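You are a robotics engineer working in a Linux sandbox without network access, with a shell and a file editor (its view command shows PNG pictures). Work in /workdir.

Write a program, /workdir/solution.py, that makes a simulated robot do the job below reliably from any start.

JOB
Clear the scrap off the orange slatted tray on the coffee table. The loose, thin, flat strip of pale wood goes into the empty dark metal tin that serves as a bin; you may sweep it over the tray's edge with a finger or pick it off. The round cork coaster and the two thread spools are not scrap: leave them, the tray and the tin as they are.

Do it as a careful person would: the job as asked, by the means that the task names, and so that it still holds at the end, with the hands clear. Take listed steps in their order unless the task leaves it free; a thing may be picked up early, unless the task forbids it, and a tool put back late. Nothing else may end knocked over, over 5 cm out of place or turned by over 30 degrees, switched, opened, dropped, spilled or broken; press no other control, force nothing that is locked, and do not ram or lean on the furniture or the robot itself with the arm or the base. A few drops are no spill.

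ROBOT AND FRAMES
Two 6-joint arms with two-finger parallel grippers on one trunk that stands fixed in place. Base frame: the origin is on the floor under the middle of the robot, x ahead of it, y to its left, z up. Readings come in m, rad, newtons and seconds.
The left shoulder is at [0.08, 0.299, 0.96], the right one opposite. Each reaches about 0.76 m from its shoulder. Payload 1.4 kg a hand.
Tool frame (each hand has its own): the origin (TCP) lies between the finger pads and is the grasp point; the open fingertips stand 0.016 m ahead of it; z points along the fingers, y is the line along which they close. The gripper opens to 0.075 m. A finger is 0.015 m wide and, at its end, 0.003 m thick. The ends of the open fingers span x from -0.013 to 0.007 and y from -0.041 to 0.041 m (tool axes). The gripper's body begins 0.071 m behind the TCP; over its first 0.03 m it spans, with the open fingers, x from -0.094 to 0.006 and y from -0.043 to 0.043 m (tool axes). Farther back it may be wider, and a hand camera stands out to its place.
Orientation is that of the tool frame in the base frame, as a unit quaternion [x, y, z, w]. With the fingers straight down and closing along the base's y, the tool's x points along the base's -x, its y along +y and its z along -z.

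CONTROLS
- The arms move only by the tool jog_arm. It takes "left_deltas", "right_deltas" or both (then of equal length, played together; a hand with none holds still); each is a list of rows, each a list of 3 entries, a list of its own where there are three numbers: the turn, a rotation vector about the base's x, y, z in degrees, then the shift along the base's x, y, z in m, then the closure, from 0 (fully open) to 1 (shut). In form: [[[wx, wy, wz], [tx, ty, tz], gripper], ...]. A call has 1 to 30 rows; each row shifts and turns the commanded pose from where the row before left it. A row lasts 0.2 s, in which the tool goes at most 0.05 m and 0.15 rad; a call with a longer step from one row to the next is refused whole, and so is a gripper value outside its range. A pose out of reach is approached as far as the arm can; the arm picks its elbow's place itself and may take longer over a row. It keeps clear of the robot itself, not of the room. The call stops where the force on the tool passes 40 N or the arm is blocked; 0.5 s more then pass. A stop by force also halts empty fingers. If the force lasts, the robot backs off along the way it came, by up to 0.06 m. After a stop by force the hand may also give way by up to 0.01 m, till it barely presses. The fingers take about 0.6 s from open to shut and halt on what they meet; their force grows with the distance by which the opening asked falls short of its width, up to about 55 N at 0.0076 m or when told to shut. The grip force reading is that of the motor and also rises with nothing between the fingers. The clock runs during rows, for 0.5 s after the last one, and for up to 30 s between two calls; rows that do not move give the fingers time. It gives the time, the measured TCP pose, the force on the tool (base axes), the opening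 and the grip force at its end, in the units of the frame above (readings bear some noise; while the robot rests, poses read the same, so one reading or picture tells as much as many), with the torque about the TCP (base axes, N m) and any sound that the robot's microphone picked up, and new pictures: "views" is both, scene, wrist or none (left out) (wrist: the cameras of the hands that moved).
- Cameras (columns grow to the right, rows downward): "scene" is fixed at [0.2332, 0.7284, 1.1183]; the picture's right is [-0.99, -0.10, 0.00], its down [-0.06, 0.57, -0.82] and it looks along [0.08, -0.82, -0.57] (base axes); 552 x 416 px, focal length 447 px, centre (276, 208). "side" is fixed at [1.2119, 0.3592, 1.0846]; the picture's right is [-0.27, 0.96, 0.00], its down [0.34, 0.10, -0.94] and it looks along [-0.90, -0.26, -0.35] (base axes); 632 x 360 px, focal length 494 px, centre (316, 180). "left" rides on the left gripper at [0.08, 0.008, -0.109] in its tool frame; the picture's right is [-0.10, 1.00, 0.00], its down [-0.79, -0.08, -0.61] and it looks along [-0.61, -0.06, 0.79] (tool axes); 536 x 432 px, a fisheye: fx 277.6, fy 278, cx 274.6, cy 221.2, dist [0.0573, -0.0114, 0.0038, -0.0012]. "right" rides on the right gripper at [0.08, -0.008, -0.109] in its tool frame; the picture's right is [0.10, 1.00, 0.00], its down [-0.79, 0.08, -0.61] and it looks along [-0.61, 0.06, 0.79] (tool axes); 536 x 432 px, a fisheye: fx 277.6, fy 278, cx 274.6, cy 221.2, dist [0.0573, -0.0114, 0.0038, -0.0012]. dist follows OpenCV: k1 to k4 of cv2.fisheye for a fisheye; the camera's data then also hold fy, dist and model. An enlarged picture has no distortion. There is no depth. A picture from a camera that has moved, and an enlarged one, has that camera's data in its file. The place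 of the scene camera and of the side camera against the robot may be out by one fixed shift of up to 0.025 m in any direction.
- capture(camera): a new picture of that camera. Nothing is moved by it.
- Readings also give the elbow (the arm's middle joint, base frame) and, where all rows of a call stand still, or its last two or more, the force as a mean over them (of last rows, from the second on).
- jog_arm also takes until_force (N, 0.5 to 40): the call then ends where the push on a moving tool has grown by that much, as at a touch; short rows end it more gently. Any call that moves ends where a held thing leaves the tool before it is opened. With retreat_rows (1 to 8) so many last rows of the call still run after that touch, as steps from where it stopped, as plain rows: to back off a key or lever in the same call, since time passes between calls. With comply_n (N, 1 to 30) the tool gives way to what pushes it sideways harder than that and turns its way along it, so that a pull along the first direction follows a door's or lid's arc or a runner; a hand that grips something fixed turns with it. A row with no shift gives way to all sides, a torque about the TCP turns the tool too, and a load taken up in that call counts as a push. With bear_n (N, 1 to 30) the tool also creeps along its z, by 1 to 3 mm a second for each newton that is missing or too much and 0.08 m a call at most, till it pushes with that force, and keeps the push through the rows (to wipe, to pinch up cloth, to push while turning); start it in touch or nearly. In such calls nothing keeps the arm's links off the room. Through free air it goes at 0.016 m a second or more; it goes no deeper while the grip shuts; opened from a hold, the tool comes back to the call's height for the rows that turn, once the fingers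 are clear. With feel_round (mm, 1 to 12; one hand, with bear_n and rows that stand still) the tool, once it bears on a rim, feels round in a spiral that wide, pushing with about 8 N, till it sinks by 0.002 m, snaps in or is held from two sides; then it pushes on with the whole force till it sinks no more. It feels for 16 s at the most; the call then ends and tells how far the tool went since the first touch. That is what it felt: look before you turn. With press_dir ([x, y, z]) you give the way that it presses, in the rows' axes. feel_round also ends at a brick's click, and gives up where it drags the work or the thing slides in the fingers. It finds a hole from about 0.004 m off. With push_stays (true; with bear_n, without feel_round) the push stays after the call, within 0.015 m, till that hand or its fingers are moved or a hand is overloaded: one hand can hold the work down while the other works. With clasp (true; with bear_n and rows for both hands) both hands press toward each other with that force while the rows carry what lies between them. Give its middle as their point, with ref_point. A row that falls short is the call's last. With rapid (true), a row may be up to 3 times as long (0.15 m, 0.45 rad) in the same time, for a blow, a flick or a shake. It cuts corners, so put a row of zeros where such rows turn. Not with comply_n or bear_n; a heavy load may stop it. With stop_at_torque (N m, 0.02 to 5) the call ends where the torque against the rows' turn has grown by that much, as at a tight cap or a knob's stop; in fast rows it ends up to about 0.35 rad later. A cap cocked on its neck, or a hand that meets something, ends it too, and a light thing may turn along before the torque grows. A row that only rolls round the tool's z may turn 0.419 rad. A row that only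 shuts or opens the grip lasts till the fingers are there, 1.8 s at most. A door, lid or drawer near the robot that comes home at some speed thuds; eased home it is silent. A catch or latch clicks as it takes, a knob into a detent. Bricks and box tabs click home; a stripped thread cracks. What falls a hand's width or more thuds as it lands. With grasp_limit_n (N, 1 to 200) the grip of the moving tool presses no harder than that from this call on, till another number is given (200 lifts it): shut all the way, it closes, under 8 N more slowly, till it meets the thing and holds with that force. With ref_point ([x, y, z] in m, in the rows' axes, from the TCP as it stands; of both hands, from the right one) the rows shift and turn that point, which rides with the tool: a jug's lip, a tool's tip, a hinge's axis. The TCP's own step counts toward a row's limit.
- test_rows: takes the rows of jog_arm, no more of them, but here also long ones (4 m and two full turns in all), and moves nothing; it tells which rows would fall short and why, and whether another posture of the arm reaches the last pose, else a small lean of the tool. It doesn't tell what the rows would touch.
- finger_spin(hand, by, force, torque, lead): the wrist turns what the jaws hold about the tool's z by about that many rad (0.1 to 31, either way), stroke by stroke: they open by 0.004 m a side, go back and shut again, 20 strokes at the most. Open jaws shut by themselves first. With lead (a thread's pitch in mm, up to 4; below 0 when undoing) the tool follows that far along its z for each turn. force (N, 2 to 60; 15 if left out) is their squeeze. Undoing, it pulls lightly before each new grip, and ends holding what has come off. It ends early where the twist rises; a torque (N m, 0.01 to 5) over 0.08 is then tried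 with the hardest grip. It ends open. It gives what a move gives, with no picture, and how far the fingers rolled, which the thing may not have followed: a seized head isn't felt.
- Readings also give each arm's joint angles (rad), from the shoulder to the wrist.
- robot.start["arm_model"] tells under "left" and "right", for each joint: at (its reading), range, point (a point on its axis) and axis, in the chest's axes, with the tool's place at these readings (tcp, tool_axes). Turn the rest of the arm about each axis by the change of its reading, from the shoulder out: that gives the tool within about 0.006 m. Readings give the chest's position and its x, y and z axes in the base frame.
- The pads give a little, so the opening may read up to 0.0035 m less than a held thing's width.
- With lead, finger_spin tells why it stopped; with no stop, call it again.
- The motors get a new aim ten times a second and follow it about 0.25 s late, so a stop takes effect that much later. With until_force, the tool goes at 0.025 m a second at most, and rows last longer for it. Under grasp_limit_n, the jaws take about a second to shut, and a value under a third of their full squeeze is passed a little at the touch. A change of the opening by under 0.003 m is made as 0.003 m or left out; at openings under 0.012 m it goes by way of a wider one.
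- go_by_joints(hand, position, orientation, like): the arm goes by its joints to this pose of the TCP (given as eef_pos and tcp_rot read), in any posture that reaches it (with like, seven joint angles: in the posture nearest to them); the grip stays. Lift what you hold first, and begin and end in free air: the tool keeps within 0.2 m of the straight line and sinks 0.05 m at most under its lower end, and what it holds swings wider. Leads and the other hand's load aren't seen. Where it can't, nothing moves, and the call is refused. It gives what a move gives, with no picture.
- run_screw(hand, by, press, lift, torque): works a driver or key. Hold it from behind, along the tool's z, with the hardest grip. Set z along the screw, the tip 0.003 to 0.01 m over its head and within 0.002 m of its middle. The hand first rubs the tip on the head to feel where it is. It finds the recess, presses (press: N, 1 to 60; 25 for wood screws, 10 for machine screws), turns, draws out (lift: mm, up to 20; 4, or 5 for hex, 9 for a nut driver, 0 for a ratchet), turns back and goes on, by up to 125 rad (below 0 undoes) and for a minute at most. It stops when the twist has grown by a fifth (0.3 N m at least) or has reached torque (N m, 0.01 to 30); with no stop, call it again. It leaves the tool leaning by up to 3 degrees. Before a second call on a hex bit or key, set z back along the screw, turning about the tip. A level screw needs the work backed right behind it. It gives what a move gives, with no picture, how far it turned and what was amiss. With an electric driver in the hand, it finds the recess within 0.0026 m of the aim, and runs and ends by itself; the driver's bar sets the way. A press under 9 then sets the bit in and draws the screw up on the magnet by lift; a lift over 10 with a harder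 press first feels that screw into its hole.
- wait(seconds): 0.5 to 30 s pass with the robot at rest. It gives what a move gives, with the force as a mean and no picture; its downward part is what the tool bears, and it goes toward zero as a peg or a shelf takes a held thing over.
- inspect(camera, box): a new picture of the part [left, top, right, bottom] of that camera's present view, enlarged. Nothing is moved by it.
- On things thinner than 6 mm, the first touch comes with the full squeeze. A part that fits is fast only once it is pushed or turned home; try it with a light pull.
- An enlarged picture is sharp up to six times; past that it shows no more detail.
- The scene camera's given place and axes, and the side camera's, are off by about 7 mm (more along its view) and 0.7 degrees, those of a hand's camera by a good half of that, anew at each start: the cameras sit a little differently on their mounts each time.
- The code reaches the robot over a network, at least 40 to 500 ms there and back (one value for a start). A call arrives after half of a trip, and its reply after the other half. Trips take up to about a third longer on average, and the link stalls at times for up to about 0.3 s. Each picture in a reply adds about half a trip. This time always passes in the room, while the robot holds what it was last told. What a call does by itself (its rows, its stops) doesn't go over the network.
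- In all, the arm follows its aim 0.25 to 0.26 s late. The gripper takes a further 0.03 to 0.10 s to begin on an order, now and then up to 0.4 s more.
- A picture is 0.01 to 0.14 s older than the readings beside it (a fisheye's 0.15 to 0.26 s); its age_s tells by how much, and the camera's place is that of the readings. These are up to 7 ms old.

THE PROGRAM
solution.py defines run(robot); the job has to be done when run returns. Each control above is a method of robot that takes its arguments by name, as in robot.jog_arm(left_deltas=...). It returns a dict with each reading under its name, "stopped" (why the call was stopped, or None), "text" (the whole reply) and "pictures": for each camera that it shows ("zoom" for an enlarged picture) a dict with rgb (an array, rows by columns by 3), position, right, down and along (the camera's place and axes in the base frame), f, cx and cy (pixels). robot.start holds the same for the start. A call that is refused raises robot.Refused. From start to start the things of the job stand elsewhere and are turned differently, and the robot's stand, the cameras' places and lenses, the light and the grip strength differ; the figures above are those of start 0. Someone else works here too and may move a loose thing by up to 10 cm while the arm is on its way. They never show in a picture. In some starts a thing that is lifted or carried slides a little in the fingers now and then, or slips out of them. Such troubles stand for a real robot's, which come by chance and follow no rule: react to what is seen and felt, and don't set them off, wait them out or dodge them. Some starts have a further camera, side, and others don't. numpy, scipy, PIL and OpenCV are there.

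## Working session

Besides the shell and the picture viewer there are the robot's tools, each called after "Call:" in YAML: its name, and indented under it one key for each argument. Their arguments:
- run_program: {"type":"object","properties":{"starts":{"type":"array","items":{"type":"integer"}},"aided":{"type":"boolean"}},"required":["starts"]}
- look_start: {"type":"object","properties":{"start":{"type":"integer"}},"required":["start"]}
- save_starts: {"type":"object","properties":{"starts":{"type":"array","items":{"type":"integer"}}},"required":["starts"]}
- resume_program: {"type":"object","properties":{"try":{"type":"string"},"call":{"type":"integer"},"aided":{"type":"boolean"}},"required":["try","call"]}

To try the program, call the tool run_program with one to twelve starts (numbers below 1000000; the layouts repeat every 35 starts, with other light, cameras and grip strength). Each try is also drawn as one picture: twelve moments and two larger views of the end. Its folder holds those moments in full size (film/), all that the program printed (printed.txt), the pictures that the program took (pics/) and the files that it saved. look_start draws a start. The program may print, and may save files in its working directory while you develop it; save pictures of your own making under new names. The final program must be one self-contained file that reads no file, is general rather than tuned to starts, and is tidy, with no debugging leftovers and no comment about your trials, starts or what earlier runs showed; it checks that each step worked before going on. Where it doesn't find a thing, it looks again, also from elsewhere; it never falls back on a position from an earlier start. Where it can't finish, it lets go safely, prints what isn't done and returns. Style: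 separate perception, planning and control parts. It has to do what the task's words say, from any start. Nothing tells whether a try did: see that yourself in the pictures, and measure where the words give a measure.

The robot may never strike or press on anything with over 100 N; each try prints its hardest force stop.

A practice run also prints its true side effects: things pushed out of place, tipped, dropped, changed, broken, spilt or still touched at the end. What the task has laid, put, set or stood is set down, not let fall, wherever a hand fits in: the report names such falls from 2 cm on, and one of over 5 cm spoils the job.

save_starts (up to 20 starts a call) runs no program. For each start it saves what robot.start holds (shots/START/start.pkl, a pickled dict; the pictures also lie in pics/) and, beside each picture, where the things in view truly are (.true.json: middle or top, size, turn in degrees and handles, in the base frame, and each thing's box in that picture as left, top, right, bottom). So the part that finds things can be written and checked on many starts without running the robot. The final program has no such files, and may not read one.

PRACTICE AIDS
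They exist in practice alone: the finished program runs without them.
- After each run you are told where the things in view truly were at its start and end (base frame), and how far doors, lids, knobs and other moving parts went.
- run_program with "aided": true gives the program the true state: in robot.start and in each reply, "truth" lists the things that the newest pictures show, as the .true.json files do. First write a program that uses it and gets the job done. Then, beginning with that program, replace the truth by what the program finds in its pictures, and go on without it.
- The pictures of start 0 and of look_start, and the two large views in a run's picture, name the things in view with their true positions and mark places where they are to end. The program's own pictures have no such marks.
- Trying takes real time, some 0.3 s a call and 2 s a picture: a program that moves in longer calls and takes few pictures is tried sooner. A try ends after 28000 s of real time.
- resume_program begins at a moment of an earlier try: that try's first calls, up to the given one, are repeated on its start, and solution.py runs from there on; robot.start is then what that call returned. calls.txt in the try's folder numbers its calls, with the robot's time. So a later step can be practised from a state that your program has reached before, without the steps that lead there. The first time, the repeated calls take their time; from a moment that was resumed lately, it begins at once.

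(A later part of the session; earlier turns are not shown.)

```bash
cd /workdir; cat > summ.py <<'E'
import pickle,json,glob,os,numpy as np
for s in sorted(int(x) for x in os.listdir('shots')):
    d=pickle.load(open(f'shots/{s}/start.pkl','rb'))
    th={}
    for f in glob.glob(f'shots/{s}/pics/*.true.json'):
        for t in json.load(open(f))['things']:
            th[(t['name'],tuple(t['centre']))]=t
    print('==',s,list(d['pictures']),'L',d['left_eef_pos'],'R',d['right_eef_pos'],'scene',d['pictures']['scene']['position'], 'chest', d['chest position'])
    for k in sorted(th):
        t=th[k]; print('   ',t['name'],t['centre'],t['size'],t['yaw'],t['tilt'],t['foot_top_z'])
E
python3 summ.py
```

```text
== 0 ['scene', 'right', 'left', 'side'] L [0.3979, 0.2742, 0.8378] R [0.3221, -0.0835, 0.8998] scene [0.2332 0.7284 1.1183] chest [-0.0, -0.0, 0.9602]
    cork coaster [0.445, -0.092, 0.677] [0.096, 0.096, 0.006] 90.0 3 [0.671, 0.684]
    loaf tin [0.289, 0.2, 0.515] [0.25, 0.13, 0.07] -70.0 0 [0.48, 0.55]
    plant label [0.388, -0.057, 0.675] [0.11, 0.018, 0.003] 86.0 2 [0.672, 0.679]
    slatted sofa arm tray [0.4, -0.09, 0.577] [0.36, 0.269, 0.194] -180.0 0 [0.48, 0.674]
    thread spool [0.32, -0.11, 0.696] [0.034, 0.034, 0.048] 90.0 0 [0.672, 0.72]
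    thread spool [0.482, -0.1, 0.703] [0.034, 0.034, 0.048] 90.0 3 [0.677, 0.728]
== 1 ['scene', 'right', 'left', 'side'] L [0.3478, 0.1908, 0.8152] R [0.3684, -0.1316, 0.911] scene [ 0.2392 -0.5406  1.1051] chest [-0.0, -0.0002, 0.9599]
    cork coaster [0.395, -0.142, 0.677] [0.096, 0.096, 0.006] 90.0 3 [0.671, 0.684]
    loaf tin [0.366, 0.144, 0.515] [0.25, 0.13, 0.07] 94.0 0 [0.48, 0.55]
    plant label [0.338, -0.107, 0.675] [0.11, 0.018, 0.003] 86.0 2 [0.672, 0.679]
    slatted sofa arm tray [0.35, -0.14, 0.577] [0.36, 0.269, 0.194] -180.0 0 [0.48, 0.674]
    thread spool [0.27, -0.16, 0.696] [0.034, 0.034, 0.048] 90.0 0 [0.672, 0.72]
    thread spool [0.432, -0.15, 0.703] [0.034, 0.034, 0.048] 90.0 3 [0.677, 0.728]
== 2 ['scene', 'right', 'left', 'side'] L [0.382, 0.1028, 0.8739] R [0.3819, -0.193, 0.8889] scene [1.5952 0.3737 1.4949] chest [-0.0001, 0.0001, 0.9601]
    cork coaster [0.495, -0.192, 0.677] [0.096, 0.096, 0.006] 90.0 3 [0.671, 0.684]
    loaf tin [0.494, 0.076, 0.515] [0.25, 0.13, 0.07] -154.0 0 [0.48, 0.55]
    plant label [0.438, -0.157, 0.675] [0.11, 0.018, 0.003] 86.0 2 [0.672, 0.679]
    slatted sofa arm tray [0.45, -0.19, 0.577] [0.36, 0.269, 0.194] -180.0 0 [0.48, 0.674]
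    thread spool [0.37, -0.21, 0.696] [0.034, 0.034, 0.048] 90.0 0 [0.672, 0.72]
    thread spool [0.532, -0.2, 0.703] [0.034, 0.034, 0.048] 90.0 3 [0.677, 0.728]
== 3 ['scene', 'right', 'left', 'side'] L [0.4325, 0.1883, 0.8342] R [0.3855, -0.2133, 0.8294] scene [0.2798 0.5862 1.1528] chest [0.0, -0.0, 0.9598]
    coffee table [0.35, -0.055, 0.242] [0.62, 0.5, 0.475] 87.0 0 [0.005, 0.48]
    cork coaster [0.395, -0.142, 0.677] [0.096, 0.096, 0.006] 90.0 3 [0.671, 0.684]
    loaf tin [0.221, 0.095, 0.515] [0.25, 0.13, 0.07] 3.0 0 [0.48, 0.55]
    plant label [0.338, -0.107, 0.675] [0.11, 0.018, 0.003] 86.0 2 [0.672, 0.679]
    slatted sofa arm tray [0.35, -0.14, 0.577] [0.36, 0.269, 0.194] -180.0 0 [0.48, 0.674]
    thread spool [0.27, -0.16, 0.696] [0.034, 0.034, 0.048] 90.0 0 [0.672, 0.72]
    thread spool [0.432, -0.15, 0.703] [0.034, 0.034, 0.048] 90.0 3 [0.677, 0.728]
== 4 ['scene', 'right', 'left', 'side'] L [0.3923, 0.2469, 0.9026] R [0.369, -0.138, 0.8756] scene [0.7944 0.3956 1.0929] chest [0.0001, -0.0001, 0.96]
    cork coaster [0.445, -0.142, 0.677] [0.096, 0.096, 0.006] 90.0 3 [0.671, 0.684]
    loaf tin [0.349, 0.155, 0.515] [0.25, 0.13, 0.07] -52.0 0 [0.48, 0.55]
    plant label [0.388, -0.107, 0.675] [0.11, 0.018, 0.003] 86.0 2 [0.672, 0.679]
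    slatted sofa arm tray [0.4, -0.14, 0.577] [0.36, 0.269, 0.194] -180.0 0 [0.48, 0.674]
    thread spool [0.32, -0.16, 0.696] [0.034, 0.034, 0.048] 90.0 0 [0.672, 0.72]
    thread spool [0.482, -0.15, 0.703] [0.034, 0.034, 0.048] 90.0 3 [0.677, 0.728]
== 5 ['scene', 'right', 'left', 'side'] L [0.3796, 0.2014, 0.8506] R [0.3797, -0.1041, 0.8716] scene [0.6891 0.8064 1.3525] chest [0.0001, 0.0001, 0.9601]
    cork coaster [0.445, -0.142, 0.677] [0.096, 0.096, 0.006] 90.0 3 [0.671, 0.684]
    loaf tin [0.29, 0.147, 0.515] [0.25, 0.13, 0.07] -112.0 0 [0.48, 0.55]
    plant label [0.388, -0.107, 0.675] [0.11, 0.018, 0.003] 86.0 2 [0.672, 0.679]
    slatted sofa arm tray [0.4, -0.14, 0.577] [0.36, 0.269, 0.194] -180.0 0 [0.48, 0.674]
    thread spool [0.32, -0.16, 0.696] [0.034, 0.034, 0.048] 90.0 0 [0.672, 0.72]
    thread spool [0.482, -0.15, 0.703] [0.034, 0.034, 0.048] 90.0 3 [0.677, 0.728]
== 6 ['scene', 'right', 'left', 'side'] L [0.4429, 0.2552, 0.8323] R [0.384, -0.0979, 0.8236] scene [0.2159 0.5565 1.2398] chest [0.0001, -0.0, 0.9601]
    coffee table [0.35, -0.055, 0.242] [0.62, 0.5, 0.475] 87.0 0 [0.005, 0.48]
    cork coaster [0.395, -0.142, 0.677] [0.096, 0.096, 0.006] 90.0 3 [0.671, 0.684]
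    loaf tin [0.293, 0.147, 0.515] [0.25, 0.13, 0.07] 150.0 0 [0.48, 0.55]
    plant label [0.338, -0.107, 0.675] [0.11, 0.018, 0.003] 86.0 2 [0.672, 0.679]
    slatted sofa arm tray [0.35, -0.14, 0.577] [0.36, 0.269, 0.194] -180.0 0 [0.48, 0.674]
    thread spool [0.27, -0.16, 0.696] [0.034, 0.034, 0.048] 90.0 0 [0.672, 0.72]
    thread spool [0.432, -0.15, 0.703] [0.034, 0.034, 0.048] 90.0 3 [0.677, 0.728]
== 7 ['scene', 'right', 'left', 'side'] L [0.4391, 0.2052, 0.8346] R [0.4069, -0.2145, 0.849] scene [ 1.4717 -0.2081  1.5173] chest [0.0, 0.0, 0.96]
    cork coaster [0.395, -0.142, 0.677] [0.096, 0.096, 0.006] 90.0 3 [0.671, 0.684]
    loaf tin [0.306, 0.105, 0.515] [0.25, 0.13, 0.07] 179.0 0 [0.48, 0.55]
    plant label [0.338, -0.107, 0.675] [0.11, 0.018, 0.003] 86.0 2 [0.672, 0.679]
    slatted sofa arm tray [0.35, -0.14, 0.577] [0.36, 0.269, 0.194] -180.0 0 [0.48, 0.674]
    thread spool [0.27, -0.16, 0.696] [0.034, 0.034, 0.048] 90.0 0 [0.672, 0.72]
    thread spool [0.432, -0.15, 0.703] [0.034, 0.034, 0.048] 90.0 3 [0.677, 0.728]
== 8 ['scene', 'right', 'left', 'side'] L [0.372, 0.1359, 0.8523] R [0.3764, -0.1173, 0.8359] scene [0.7928 0.3238 1.23  ] chest [0.0, -0.0001, 0.9599]
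    coffee table [0.35, -0.055, 0.242] [0.62, 0.5, 0.475] 87.0 0 [0.005, 0.48]
    cork coaster [0.395, -0.142, 0.677] [0.096, 0.096, 0.006] 90.0 3 [0.671, 0.684]
    loaf tin [0.458, 0.132, 0.515] [0.25, 0.13, 0.07] 8.0 0 [0.48, 0.55]
    plant label [0.338, -0.107, 0.675] [0.11, 0.018, 0.003] 86.0 2 [0.672, 0.679]
    slatted sofa arm tray [0.35, -0.14, 0.577] [0.36, 0.269, 0.194] -180.0 0 [0.48, 0.674]
    thread spool [0.27, -0.16, 0.696] [0.034, 0.034, 0.048] 90.0 0 [0.672, 0.72]
    thread spool [0.432, -0.15, 0.703] [0.034, 0.034, 0.048] 90.0 3 [0.677, 0.728]
== 9 ['scene', 'right', 'left', 'side'] L [0.3488, 0.1869, 0.9087] R [0.3189, -0.0872, 0.9066] scene [ 0.7001 -0.0522  1.2323] chest [-0.0, -0.0, 0.9599]
    cork coaster [0.395, -0.142, 0.677] [0.096, 0.096, 0.006] 90.0 3 [0.671, 0.684]
    loaf tin [0.273, 0.164, 0.515] [0.25, 0.13, 0.07] -31.0 0 [0.48, 0.55]
    plant label [0.338, -0.107, 0.675] [0.11, 0.018, 0.003] 86.0 2 [0.672, 0.679]
    slatted sofa arm tray [0.35, -0.14, 0.577] [0.36, 0.269, 0.194] -180.0 0 [0.48, 0.674]
    thread spool [0.27, -0.16, 0.696] [0.034, 0.034, 0.048] 90.0 0 [0.672, 0.72]
    thread spool [0.432, -0.15, 0.703] [0.034, 0.034, 0.048] 90.0 3 [0.677, 0.728]
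== 10 ['scene', 'right', 'left', 'side'] L [0.4031, 0.1291, 0.8703] R [0.3381, -0.2023, 0.8995] scene [ 1.012  -0.0091  1.1245] chest [0.0001, 0.0001, 0.96]
    cork coaster [0.495, -0.192, 0.677] [0.096, 0.096, 0.006] 90.0 3 [0.671, 0.684]
    loaf tin [0.533, 0.067, 0.515] [0.25, 0.13, 0.07] -180.0 0 [0.48, 0.55]
    plant label [0.438, -0.157, 0.675] [0.11, 0.018, 0.003] 86.0 2 [0.672, 0.679]
    slatted sofa arm tray [0.45, -0.19, 0.577] [0.36, 0.269, 0.194] -180.0 0 [0.48, 0.674]
    thread spool [0.37, -0.21, 0.696] [0.034, 0.034, 0.048] 90.0 0 [0.672, 0.72]
    thread spool [0.532, -0.2, 0.703] [0.034, 0.034, 0.048] 90.0 3 [0.677, 0.728]
== 11 ['scene', 'right', 'left', 'side'] L [0.3377, 0.2074, 0.8369] R [0.3864, -0.0806, 0.8286] scene [1.0211 0.3672 1.5616] chest [0.0001, 0.0, 0.9601]
    coffee table [0.4, -0.005, 0.242] [0.62, 0.5, 0.475] 87.0 0 [0.005, 0.48]
    cork coaster [0.445, -0.092, 0.677] [0.096, 0.096, 0.006] 90.0 3 [0.671, 0.684]
    loaf tin [0.458, 0.198, 0.515] [0.25, 0.13, 0.07] -112.0 0 [0.48, 0.55]
    plant label [0.388, -0.057, 0.675] [0.11, 0.018, 0.003] 86.0 2 [0.672, 0.679]
    slatted sofa arm tray [0.4, -0.09, 0.577] [0.36, 0.269, 0.194] -180.0 0 [0.48, 0.674]
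    thread spool [0.32, -0.11, 0.696] [0.034, 0.034, 0.048] 90.0 0 [0.672, 0.72]
    thread spool [0.482, -0.1, 0.703] [0.034, 0.034, 0.048] 90.0 3 [0.677, 0.728]
== 12 ['scene', 'right', 'left', 'side'] L [0.3405, 0.2043, 0.8289] R [0.3785, -0.1073, 0.8465] scene [-0.0119  0.8925  1.2278] chest [-0.0001, 0.0, 0.9601]
    coffee table [0.4, -0.055, 0.242] [0.62, 0.5, 0.475] 87.0 0 [0.005, 0.48]
    cork coaster [0.445, -0.142, 0.677] [0.096, 0.096, 0.006] 90.0 3 [0.671, 0.684]
    loaf tin [0.327, 0.146, 0.515] [0.25, 0.13, 0.07] -2.0 0 [0.48, 0.55]
    plant label [0.388, -0.107, 0.675] [0.11, 0.018, 0.003] 86.0 2 [0.672, 0.679]
    slatted sofa arm tray [0.4, -0.14, 0.577] [0.36, 0.269, 0.194] -180.0 0 [0.48, 0.674]
    thread spool [0.32, -0.16, 0.696] [0.034, 0.034, 0.048] 90.0 0 [0.672, 0.72]
    thread spool [0.482, -0.15, 0.703] [0.034, 0.034, 0.048] 90.0 3 [0.677, 0.728]
== 13 ['scene', 'right', 'left', 'side'] L [0.406, 0.2506, 0.8222] R [0.3774, -0.1128, 0.9027] scene [0.9303 0.2592 1.1549] chest [0.0, 0.0001, 0.96]
    cork coaster [0.495, -0.092, 0.677] [0.096, 0.096, 0.006] 90.0 3 [0.671, 0.684]
    loaf tin [0.424, 0.196, 0.515] [0.25, 0.13, 0.07] 133.0 0 [0.48, 0.55]
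    plant label [0.438, -0.057, 0.675] [0.11, 0.018, 0.003] 86.0 2 [0.672, 0.679]
    slatted sofa arm tray [0.45, -0.09, 0.577] [0.36, 0.269, 0.194] -180.0 0 [0.48, 0.674]
    thread spool [0.37, -0.11, 0.696] [0.034, 0.034, 0.048] 90.0 0 [0.672, 0.72]
    thread spool [0.532, -0.1, 0.703] [0.034, 0.034, 0.048] 90.0 3 [0.677, 0.728]
== 14 ['scene', 'right', 'left', 'side'] L [0.3633, 0.1593, 0.8865] R [0.3724, -0.1323, 0.8555] scene [0.3786 0.6149 1.0541] chest [-0.0002, -0.0, 0.9601]
    coffee table [0.35, -0.055, 0.242] [0.62, 0.5, 0.475] 87.0 0 [0.005, 0.48]
    cork coaster [0.395, -0.142, 0.677] [0.096, 0.096, 0.006] 90.0 3 [0.671, 0.684]
    loaf tin [0.241, 0.123, 0.515] [0.25, 0.13, 0.07] 10.0 0 [0.48, 0.55]
    plant label [0.338, -0.107, 0.675] [0.11, 0.018, 0.003] 86.0 2 [0.672, 0.679]
    slatted sofa arm tray [0.35, -0.14, 0.577] [0.36, 0.269, 0.194] -180.0 0 [0.48, 0.674]
    thread spool [0.27, -0.16, 0.696] [0.034, 0.034, 0.048] 90.0 0 [0.672, 0.72]
    thread spool [0.432, -0.15, 0.703] [0.034, 0.034, 0.048] 90.0 3 [0.677, 0.728]
== 15 ['scene', 'right', 'left', 'side'] L [0.4205, 0.2718, 0.8341] R [0.3811, -0.0956, 0.8096] scene [0.226  0.6568 1.1445] chest [0.0, -0.0001, 0.9601]
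    coffee table [0.4, -0.055, 0.242] [0.62, 0.5, 0.475] 87.0 0 [0.005, 0.48]
    cork coaster [0.445, -0.142, 0.677] [0.096, 0.096, 0.006] 90.0 3 [0.671, 0.684]
    loaf tin [0.26, 0.17, 0.515] [0.25, 0.13, 0.07] 174.0 0 [0.48, 0.55]
    plant label [0.388, -0.107, 0.675] [0.11, 0.018, 0.003] 86.0 2 [0.672, 0.679]
    slatted sofa arm tray [0.4, -0.14, 0.577] [0.36, 0.269, 0.194] -180.0 0 [0.48, 0.674]
    thread spool [0.32, -0.16, 0.696] [0.034, 0.034, 0.048] 90.0 0 [0.672, 0.72]
    thread spool [0.482, -0.15, 0.703] [0.034, 0.034, 0.048] 90.0 3 [0.677, 0.728]
== 16 ['scene', 'right', 'left', 'side'] L [0.373, 0.1327, 0.9143] R [0.3638, -0.1545, 0.8678] scene [0.2498 0.5621 1.1055] chest [-0.0001, -0.0, 0.9602]
    cork coaster [0.495, -0.192, 0.677] [0.096, 0.096, 0.006] 90.0 3 [0.671, 0.684]
    loaf tin [0.537, 0.062, 0.515] [0.25, 0.13, 0.07] -19.0 0 [0.48, 0.55]
    plant label [0.438, -0.157, 0.675] [0.11, 0.018, 0.003] 86.0 2 [0.672, 0.679]
    slatted sofa arm tray [0.45, -0.19, 0.577] [0.36, 0.269, 0.194] -180.0 0 [0.48, 0.674]
    thread spool [0.37, -0.21, 0.696] [0.034, 0.034, 0.048] 90.0 0 [0.672, 0.72]
    thread spool [0.532, -0.2, 0.703] [0.034, 0.034, 0.048] 90.0 3 [0.677, 0.728]
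== 17 ['scene', 'right', 'left', 'side'] L [0.422, 0.2753, 0.8854] R [0.3735, -0.1271, 0.8439] scene [ 0.6544 -0.318   1.3072] chest [-0.0001, 0.0003, 0.9598]
    coffee table [0.45, -0.055, 0.242] [0.62, 0.5, 0.475] 87.0 0 [0.005, 0.48]
    cork coaster [0.495, -0.142, 0.677] [0.096, 0.096, 0.006] 90.0 3 [0.671, 0.684]
    loaf tin [0.488, 0.193, 0.515] [0.25, 0.13, 0.07] 2.0 0 [0.48, 0.55]
    plant label [0.438, -0.107, 0.675] [0.11, 0.018, 0.003] 86.0 2 [0.672, 0.679]
    slatted sofa arm tray [0.45, -0.14, 0.577] [0.36, 0.269, 0.194] -180.0 0 [0.48, 0.674]
    thread spool [0.37, -0.16, 0.696] [0.034, 0.034, 0.048] 90.0 0 [0.672, 0.72]
    thread spool [0.532, -0.15, 0.703] [0.034, 0.034, 0.048] 90.0 3 [0.677, 0.728]
== 18 ['scene', 'right', 'left', 'side'] L [0.4291, 0.2026, 0.8329] R [0.3687, -0.1415, 0.8559] scene [0.8361 0.2719 1.1095] chest [0.0001, -0.0001, 0.9599]
    cork coaster [0.445, -0.142, 0.677] [0.096, 0.096, 0.006] 90.0 3 [0.671, 0.684]
    loaf tin [0.369, 0.131, 0.515] [0.25, 0.13, 0.07] -18.0 0 [0.48, 0.55]
    plant label [0.388, -0.107, 0.675] [0.11, 0.018, 0.003] 86.0 2 [0.672, 0.679]
    slatted sofa arm tray [0.4, -0.14, 0.577] [0.36, 0.269, 0.194] -180.0 0 [0.48, 0.674]
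    thread spool [0.32, -0.16, 0.696] [0.034, 0.034, 0.048] 90.0 0 [0.672, 0.72]
    thread spool [0.482, -0.15, 0.703] [0.034, 0.034, 0.048] 90.0 3 [0.677, 0.728]
== 19 ['scene', 'right', 'left', 'side'] L [0.3723, 0.2095, 0.874] R [0.3777, -0.1104, 0.8322] scene [0.2592 0.5296 1.2293] chest [0.0001, -0.0002, 0.9599]
    coffee table [0.35, -0.055, 0.242] [0.62, 0.5, 0.475] 87.0 0 [0.005, 0.48]
    cork coaster [0.395, -0.142, 0.677] [0.096, 0.096, 0.006] 90.0 3 [0.671, 0.684]
    loaf tin [0.271, 0.146, 0.515] [0.25, 0.13, 0.07] -155.0 0 [0.48, 0.55]
    plant label [0.338, -0.107, 0.675] [0.11, 0.018, 0.003] 86.0 2 [0.672, 0.679]
    slatted sofa arm tray [0.35, -0.14, 0.577] [0.36, 0.269, 0.194] -180.0 0 [0.48, 0.674]
    thread spool [0.27, -0.16, 0.696] [0.034, 0.034, 0.048] 90.0 0 [0.672, 0.72]
    thread spool [0.432, -0.15, 0.703] [0.034, 0.034, 0.048] 90.0 3 [0.677, 0.728]
== 20 ['scene', 'right', 'left', 'side'] L [0.3496, 0.1847, 0.8838] R [0.3794, -0.1074, 0.8319] scene [0.8025 0.263  1.174 ] chest [-0.0001, -0.0001, 0.9601]
    coffee table [0.35, -0.055, 0.242] [0.62, 0.5, 0.475] 87.0 0 [0.005, 0.48]
    cork coaster [0.395, -0.142, 0.677] [0.096, 0.096, 0.006] 90.0 3 [0.671, 0.684]
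    loaf tin [0.379, 0.144, 0.515] [0.25, 0.13, 0.07] 175.0 0 [0.48, 0.55]
    plant label [0.338, -0.107, 0.675] [0.11, 0.018, 0.003] 86.0 2 [0.672, 0.679]
    slatted sofa arm tray [0.35, -0.14, 0.577] [0.36, 0.269, 0.194] -180.0 0 [0.48, 0.674]
    thread spool [0.27, -0.16, 0.696] [0.034, 0.034, 0.048] 90.0 0 [0.672, 0.72]
    thread spool [0.432, -0.15, 0.703] [0.034, 0.034, 0.048] 90.0 3 [0.677, 0.728]
== 21 ['scene', 'right', 'left', 'side'] L [0.3536, 0.1784, 0.812] R [0.4022, -0.1282, 0.8472] scene [0.8455 0.1933 1.1686] chest [-0.0, 0.0002, 0.9598]
    coffee table [0.45, -0.055, 0.242] [0.62, 0.5, 0.475] 87.0 0 [0.005, 0.48]
    cork coaster [0.495, -0.142, 0.677] [0.096, 0.096, 0.006] 90.0 3 [0.671, 0.684]
    loaf tin [0.347, 0.162, 0.515] [0.25, 0.13, 0.07] 42.0 0 [0.48, 0.55]
    plant label [0.438, -0.107, 0.675] [0.11, 0.018, 0.003] 86.0 2 [0.672, 0.679]
    slatted sofa arm tray [0.45, -0.14, 0.577] [0.36, 0.269, 0.194] -180.0 0 [0.48, 0.674]
    thread spool [0.37, -0.16, 0.696] [0.034, 0.034, 0.048] 90.0 0 [0.672, 0.72]
    thread spool [0.532, -0.15, 0.703] [0.034, 0.034, 0.048] 90.0 3 [0.677, 0.728]
== 22 ['scene', 'right', 'left', 'side'] L [0.419, 0.1915, 0.8618] R [0.3596, -0.1638, 0.9047] scene [ 0.2206 -0.5686  1.0802] chest [0.0001, -0.0, 0.96]
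    cork coaster [0.445, -0.142, 0.677] [0.096, 0.096, 0.006] 90.0 3 [0.671, 0.684]
    loaf tin [0.333, 0.15, 0.515] [0.25, 0.13, 0.07] -8.0 0 [0.48, 0.55]
    plant label [0.388, -0.107, 0.675] [0.11, 0.018, 0.003] 86.0 2 [0.672, 0.679]
    slatted sofa arm tray [0.4, -0.14, 0.577] [0.36, 0.269, 0.194] -180.0 0 [0.48, 0.674]
    thread spool [0.32, -0.16, 0.696] [0.034, 0.034, 0.048] 90.0 0 [0.672, 0.72]
    thread spool [0.482, -0.15, 0.703] [0.034, 0.034, 0.048] 90.0 3 [0.677, 0.728]
== 23 ['scene', 'right', 'left', 'side'] L [0.362, 0.1608, 0.8719] R [0.3766, -0.1191, 0.8613] scene [0.2703 0.5475 1.2147] chest [-0.0001, -0.0, 0.9601]
    cork coaster [0.445, -0.142, 0.677] [0.096, 0.096, 0.006] 90.0 3 [0.671, 0.684]
    loaf tin [0.328, 0.14, 0.515] [0.25, 0.13, 0.07] -31.0 0 [0.48, 0.55]
    plant label [0.388, -0.107, 0.675] [0.11, 0.018, 0.003] 86.0 2 [0.672, 0.679]
    slatted sofa arm tray [0.4, -0.14, 0.577] [0.36, 0.269, 0.194] -180.0 0 [0.48, 0.674]
    thread spool [0.32, -0.16, 0.696] [0.034, 0.034, 0.048] 90.0 0 [0.672, 0.72]
    thread spool [0.482, -0.15, 0.703] [0.034, 0.034, 0.048] 90.0 3 [0.677, 0.728]
== 24 ['scene', 'right', 'left', 'side'] L [0.4152, 0.2561, 0.8688] R [0.3884, -0.0749, 0.8155] scene [0.1296 0.514  1.2859] chest [-0.0001, 0.0, 0.9599]
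    coffee table [0.4, -0.005, 0.242] [0.62, 0.5, 0.475] 87.0 0 [0.005, 0.48]
    cork coaster [0.445, -0.092, 0.677] [0.096, 0.096, 0.006] 90.0 3 [0.671, 0.684]
    loaf tin [0.374, 0.193, 0.515] [0.25, 0.13, 0.07] 30.0 0 [0.48, 0.55]
    plant label [0.388, -0.057, 0.675] [0.11, 0.018, 0.003] 86.0 2 [0.672, 0.679]
    slatted sofa arm tray [0.4, -0.09, 0.577] [0.36, 0.269, 0.194] -180.0 0 [0.48, 0.674]
    thread spool [0.32, -0.11, 0.696] [0.034, 0.034, 0.048] 90.0 0 [0.672, 0.72]
    thread spool [0.482, -0.1, 0.703] [0.034, 0.034, 0.048] 90.0 3 [0.677, 0.728]
== 25 ['scene', 'right', 'left', 'side'] L [0.3765, 0.1181, 0.8906] R [0.3816, -0.2347, 0.8225] scene [0.1876 0.4167 1.2277] chest [-0.0001, -0.0, 0.9602]
    coffee table [0.45, -0.105, 0.242] [0.62, 0.5, 0.475] 87.0 0 [0.005, 0.48]
    cork coaster [0.495, -0.192, 0.677] [0.096, 0.096, 0.006] 90.0 3 [0.671, 0.684]
    loaf tin [0.409, 0.114, 0.515] [0.25, 0.13, 0.07] 180.0 0 [0.48, 0.55]
    plant label [0.438, -0.157, 0.675] [0.11, 0.018, 0.003] 86.0 2 [0.672, 0.679]
    slatted sofa arm tray [0.45, -0.19, 0.577] [0.36, 0.269, 0.194] -180.0 0 [0.48, 0.674]
    thread spool [0.37, -0.21, 0.696] [0.034, 0.034, 0.048] 90.0 0 [0.672, 0.72]
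    thread spool [0.532, -0.2, 0.703] [0.034, 0.034, 0.048] 90.0 3 [0.677, 0.728]
== 26 ['scene', 'right', 'left', 'side'] L [0.4247, 0.2882, 0.9108] R [0.3844, -0.0824, 0.8639] scene [0.2332 0.6031 1.2164] chest [0.0001, 0.0002, 0.9598]
    cork coaster [0.445, -0.092, 0.677] [0.096, 0.096, 0.006] 90.0 3 [0.671, 0.684]
    loaf tin [0.406, 0.15, 0.515] [0.25, 0.13, 0.07] -8.0 0 [0.48, 0.55]
    plant label [0.388, -0.057, 0.675] [0.11, 0.018, 0.003] 86.0 2 [0.672, 0.679]
    slatted sofa arm tray [0.4, -0.09, 0.577] [0.36, 0.269, 0.194] -180.0 0 [0.48, 0.674]
    thread spool [0.32, -0.11, 0.696] [0.034, 0.034, 0.048] 90.0 0 [0.672, 0.72]
    thread spool [0.482, -0.1, 0.703] [0.034, 0.034, 0.048] 90.0 3 [0.677, 0.728]
== 27 ['scene', 'right', 'left', 'side'] L [0.4256, 0.2059, 0.8465] R [0.3667, -0.1501, 0.8444] scene [0.1325 0.6351 1.0847] chest [-0.0, -0.0, 0.96]
    coffee table [0.4, -0.055, 0.242] [0.62, 0.5, 0.475] 87.0 0 [0.005, 0.48]
    cork coaster [0.445, -0.142, 0.677] [0.096, 0.096, 0.006] 90.0 3 [0.671, 0.684]
    loaf tin [0.45, 0.153, 0.515] [0.25, 0.13, 0.07] -14.0 0 [0.48, 0.55]
    plant label [0.388, -0.107, 0.675] [0.11, 0.018, 0.003] 86.0 2 [0.672, 0.679]
    slatted sofa arm tray [0.4, -0.14, 0.577] [0.36, 0.269, 0.194] -180.0 0 [0.48, 0.674]
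    thread spool [0.32, -0.16, 0.696] [0.034, 0.034, 0.048] 90.0 0 [0.672, 0.72]
    thread spool [0.482, -0.15, 0.703] [0.034, 0.034, 0.048] 90.0 3 [0.677, 0.728]
== 28 ['scene', 'right', 'left', 'side'] L [0.4055, 0.251, 0.8872] R [0.3769, -0.1163, 0.8282] scene [0.3116 0.6646 1.1269] chest [0.0001, -0.0001, 0.9601]
    coffee table [0.35, -0.055, 0.242] [0.62, 0.5, 0.475] 87.0 0 [0.005, 0.48]
    cork coaster [0.395, -0.142, 0.677] [0.096, 0.096, 0.006] 90.0 3 [0.671, 0.684]
    loaf tin [0.272, 0.149, 0.515] [0.25, 0.13, 0.07] -123.0 0 [0.48, 0.55]
    plant label [0.338, -0.107, 0.675] [0.11, 0.018, 0.003] 86.0 2 [0.672, 0.679]
    slatted sofa arm tray [0.35, -0.14, 0.577] [0.36, 0.269, 0.194] -180.0 0 [0.48, 0.674]
    thread spool [0.27, -0.16, 0.696] [0.034, 0.034, 0.048] 90.0 0 [0.672, 0.72]
    thread spool [0.432, -0.15, 0.703] [0.034, 0.034, 0.048] 90.0 3 [0.677, 0.728]
== 29 ['scene', 'right', 'left', 'side'] L [0.3529, 0.1797, 0.8249] R [0.3643, -0.151, 0.8485] scene [1.1029 0.0792 1.5478] chest [-0.0001, 0.0001, 0.96]
    coffee table [0.4, -0.055, 0.242] [0.62, 0.5, 0.475] 87.0 0 [0.005, 0.48]
    cork coaster [0.445, -0.142, 0.677] [0.096, 0.096, 0.006] 90.0 3 [0.671, 0.684]
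    loaf tin [0.517, 0.132, 0.515] [0.25, 0.13, 0.07] -2.0 0 [0.48, 0.55]
    plant label [0.388, -0.107, 0.675] [0.11, 0.018, 0.003] 86.0 2 [0.672, 0.679]
    slatted sofa arm tray [0.4, -0.14, 0.577] [0.36, 0.269, 0.194] -180.0 0 [0.48, 0.674]
    thread spool [0.32, -0.16, 0.696] [0.034, 0.034, 0.048] 90.0 0 [0.672, 0.72]
    thread spool [0.482, -0.15, 0.703] [0.034, 0.034, 0.048] 90.0 3 [0.677, 0.728]
== 30 ['scene', 'right', 'left', 'side'] L [0.4057, 0.216, 0.9112] R [0.4142, -0.1871, 0.8251] scene [0.1204 0.5326 1.1947] chest [-0.0, -0.0001, 0.96]
    coffee table [0.35, -0.055, 0.242] [0.62, 0.5, 0.475] 87.0 0 [0.005, 0.48]
    cork coaster [0.395, -0.142, 0.677] [0.096, 0.096, 0.006] 90.0 3 [0.671, 0.684]
    loaf tin [0.445, 0.108, 0.515] [0.25, 0.13, 0.07] -5.0 0 [0.48, 0.55]
    plant label [0.338, -0.107, 0.675] [0.11, 0.018, 0.003] 86.0 2 [0.672, 0.679]
    slatted sofa arm tray [0.35, -0.14, 0.577] [0.36, 0.269, 0.194] -180.0 0 [0.48, 0.674]
    thread spool [0.27, -0.16, 0.696] [0.034, 0.034, 0.048] 90.0 0 [0.672, 0.72]
    thread spool [0.432, -0.15, 0.703] [0.034, 0.034, 0.048] 90.0 3 [0.677, 0.728]
== 31 ['scene', 'right', 'left', 'side'] L [0.4203, 0.2532, 0.8181] R [0.3703, -0.134, 0.8742] scene [0.1082 0.5352 1.2392] chest [-0.0001, -0.0001, 0.9599]
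    cork coaster [0.445, -0.142, 0.677] [0.096, 0.096, 0.006] 90.0 3 [0.671, 0.684]
    loaf tin [0.329, 0.151, 0.515] [0.25, 0.13, 0.07] 110.0 0 [0.48, 0.55]
    plant label [0.388, -0.107, 0.675] [0.11, 0.018, 0.003] 86.0 2 [0.672, 0.679]
    slatted sofa arm tray [0.4, -0.14, 0.577] [0.36, 0.269, 0.194] -180.0 0 [0.48, 0.674]
    thread spool [0.32, -0.16, 0.696] [0.034, 0.034, 0.048] 90.0 0 [0.672, 0.72]
    thread spool [0.482, -0.15, 0.703] [0.034, 0.034, 0.048] 90.0 3 [0.677, 0.728]
== 32 ['scene', 'right', 'left', 'side'] L [0.4061, 0.2024, 0.8549] R [0.3779, -0.1099, 0.8107] scene [0.0069 1.152  1.607 ] chest [-0.0, 0.0, 0.9599]
    coffee table [0.35, -0.055, 0.242] [0.62, 0.5, 0.475] 87.0 0 [0.005, 0.48]
    cork coaster [0.395, -0.142, 0.677] [0.096, 0.096, 0.006] 90.0 3 [0.671, 0.684]
    loaf tin [0.324, 0.144, 0.515] [0.25, 0.13, 0.07] 168.0 0 [0.48, 0.55]
    plant label [0.338, -0.107, 0.675] [0.11, 0.018, 0.003] 86.0 2 [0.672, 0.679]
    slatted sofa arm tray [0.35, -0.14, 0.577] [0.36, 0.269, 0.194] -180.0 0 [0.48, 0.674]
    thread spool [0.27, -0.16, 0.696] [0.034, 0.034, 0.048] 90.0 0 [0.672, 0.72]
    thread spool [0.432, -0.15, 0.703] [0.034, 0.034, 0.048] 90.0 3 [0.677, 0.728]
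== 33 ['scene', 'right', 'left', 'side'] L [0.4425, 0.3244, 0.8256] R [0.3531, -0.4847, 0.8684] scene [ 1.0831 -0.2887  1.1322] chest [-0.0001, -0.0, 0.9601]
    cork coaster [0.495, -0.092, 0.677] [0.096, 0.096, 0.006] 90.0 3 [0.671, 0.684]
    loaf tin [0.432, 0.177, 0.515] [0.25, 0.13, 0.07] 5.0 0 [0.48, 0.55]
    plant label [0.438, -0.057, 0.675] [0.11, 0.018, 0.003] 86.0 2 [0.672, 0.679]
    thread spool [0.37, -0.11, 0.696] [0.034, 0.034, 0.048] 90.0 0 [0.672, 0.72]
    thread spool [0.532, -0.1, 0.703] [0.034, 0.034, 0.048] 90.0 3 [0.677, 0.728]
== 34 ['scene', 'right', 'left', 'side'] L [0.3716, 0.1975, 0.8108] R [0.3667, -0.1481, 0.8315] scene [0.7539 0.277  1.1806] chest [-0.0, -0.0001, 0.96]
    coffee table [0.4, -0.055, 0.242] [0.62, 0.5, 0.475] 87.0 0 [0.005, 0.48]
    cork coaster [0.445, -0.142, 0.677] [0.096, 0.096, 0.006] 90.0 3 [0.671, 0.684]
    loaf tin [0.278, 0.158, 0.515] [0.25, 0.13, 0.07] 124.0 0 [0.48, 0.55]
    plant label [0.388, -0.107, 0.675] [0.11, 0.018, 0.003] 86.0 2 [0.672, 0.679]
    slatted sofa arm tray [0.4, -0.14, 0.577] [0.36, 0.269, 0.194] -180.0 0 [0.48, 0.674]
    thread spool [0.32, -0.16, 0.696] [0.034, 0.034, 0.048] 90.0 0 [0.672, 0.72]
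    thread spool [0.482, -0.15, 0.703] [0.034, 0.034, 0.048] 90.0 3 [0.677, 0.728]
```

```bash
cd /workdir; cat > mont.py <<'E'
import sys,cv2,numpy as np
def montage(ims,cols,scale=1.0):
    h=max(i.shape[0] for i in ims); w=max(i.shape[1] for i in ims)
    rows=(len(ims)+cols-1)//cols
    M=np.zeros((rows*h,cols*w,3),np.uint8)
    for k,i in enumerate(ims):
        M[(k//cols)*h:(k//cols)*h+i.shape[0],(k%cols)*w:(k%cols)*w+i.shape[1]]=i
    if scale!=1: M=cv2.resize(M,None,fx=scale,fy=scale,interpolation=cv2.INTER_AREA if scale<1 else cv2.INTER_CUBIC)
    return M
if __name__=='__main__':
    out,cols,scale=sys.argv[1],int(sys.argv[2]),float(sys.argv[3])
    ims=[]
    for f in sys.argv[4:]:
        i=cv2.imread(f); cv2.putText(i,f[-28:],(4,14),0,0.5,(255,255,255),1); ims.append(i)
    cv2.imwrite(out,montage(ims,cols,scale))
E
mkdir -p v; python3 mont.py v/a.png 4 0.85 $(for s in 0 1 2 3 4 5 6 7 8 9 10 11; do echo shots/$s/pics/000_right.png; done); python3 mont.py v/b.png 4 0.85 $(for s in 0 1 2 3 4 5 6 7 8 9 10 11; do echo shots/$s/pics/000_scene.png; done)
```

```text
(no output)
```

View /workdir/v/a.png

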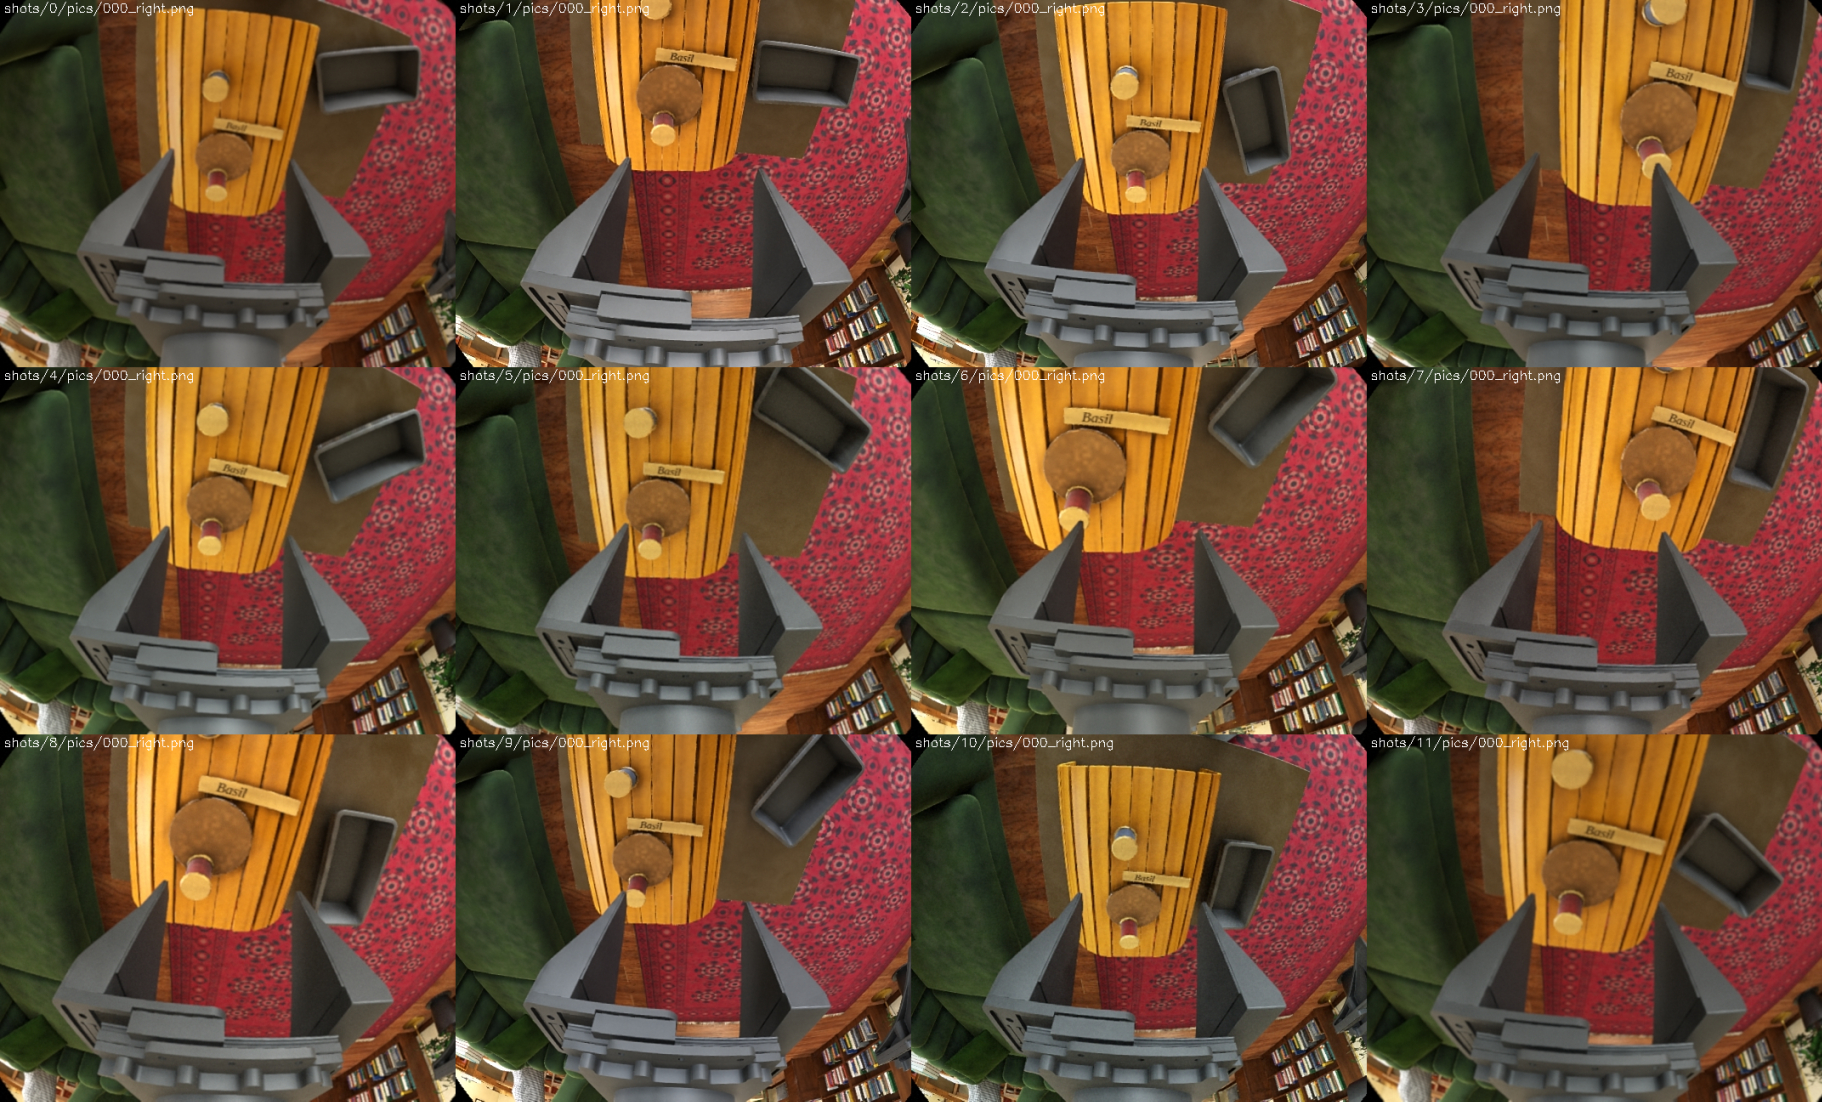

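View /workdir/v/b.png

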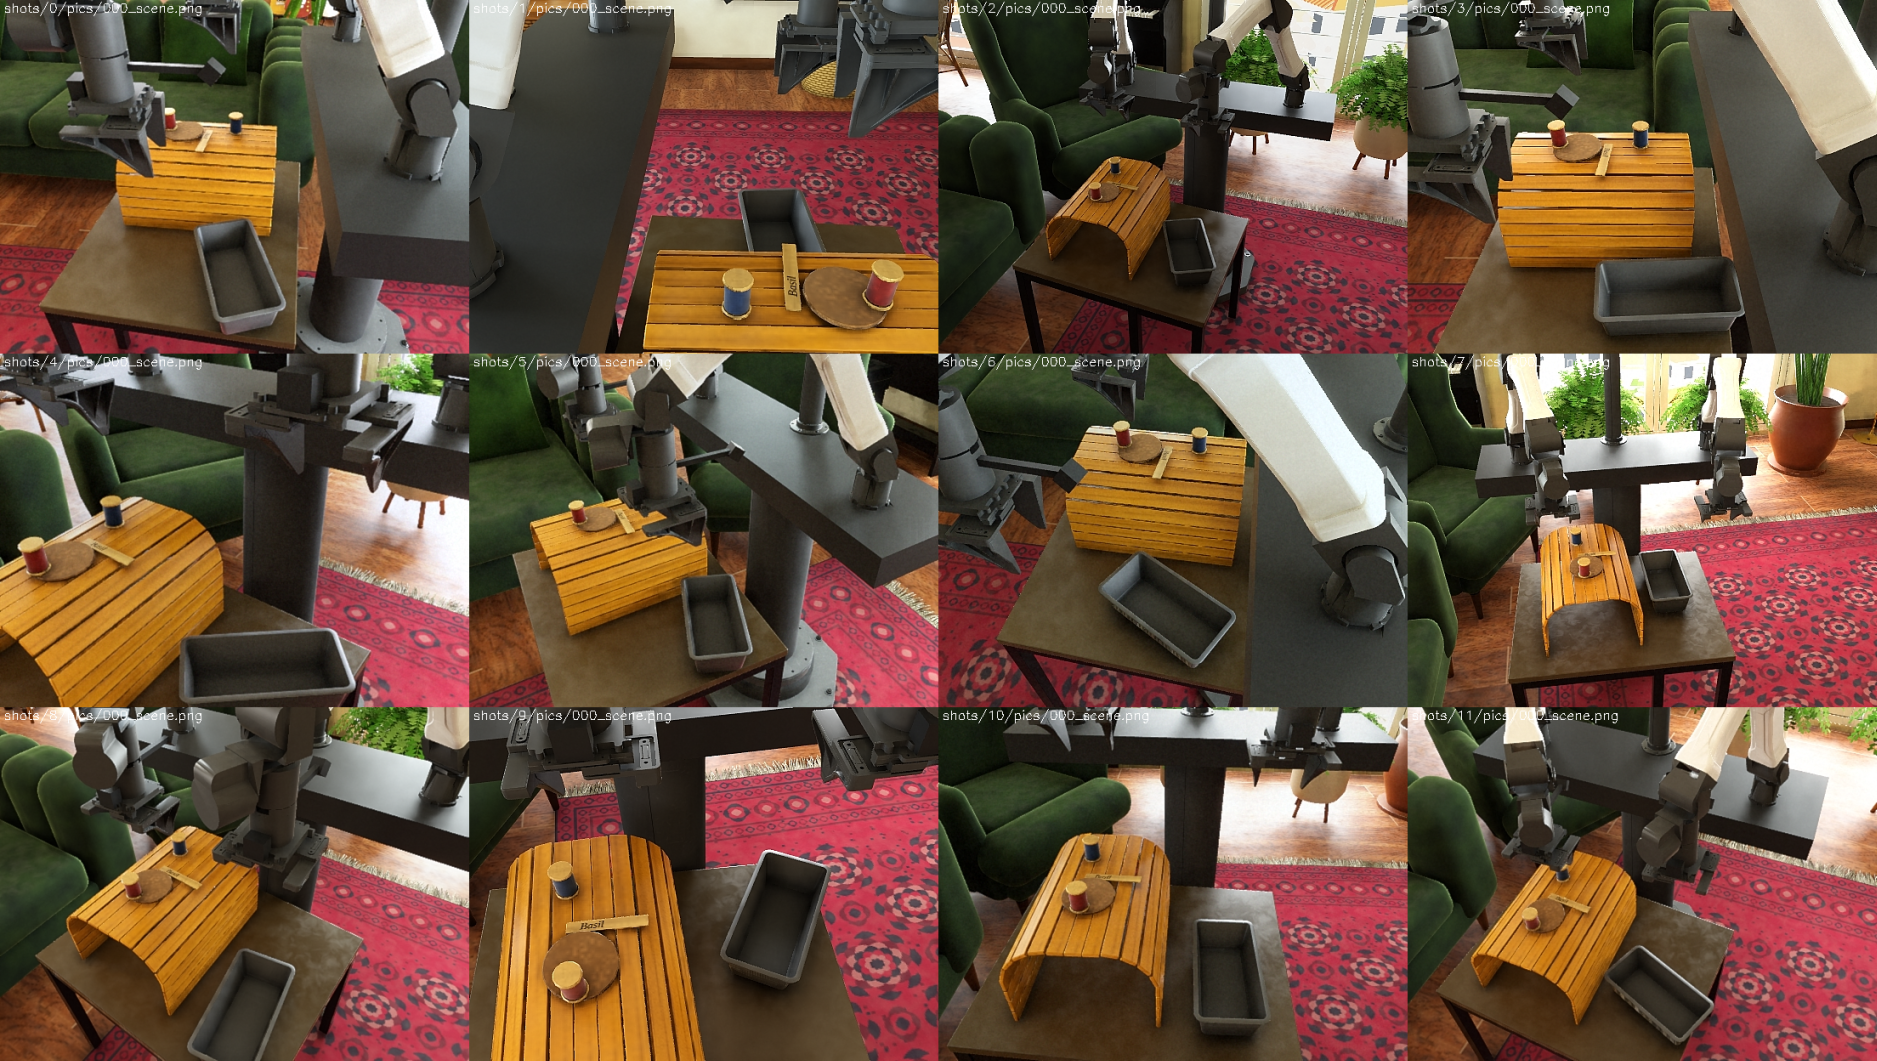

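```bash
cd /workdir; python3 mont.py v/a.png 3 1.0 $(for s in 0 1 2 3 4 5 6 7 8 9 10 11; do echo shots/$s/pics/000_side.png; done); python3 -c "
import cv2
from mont import montage
a=cv2.imread('shots/4/pics/000_scene.png')[0:200,250:552]
b=cv2.imread('shots/8/pics/000_scene.png')[0:260,100:450]
c=cv2.imread('shots/6/pics/000_scene.png')[60:320,0:250]
d=cv2.imread('shots/9/pics/000_scene.png')[0:150,0:300]
import numpy as np
g=lambda i:(255*(i/255.)**0.6).astype(np.uint8)
cv2.imwrite('v/b.png',montage([g(a),g(b),g(c),g(d)],2,2.5))
"
```

```text
(no output)
```

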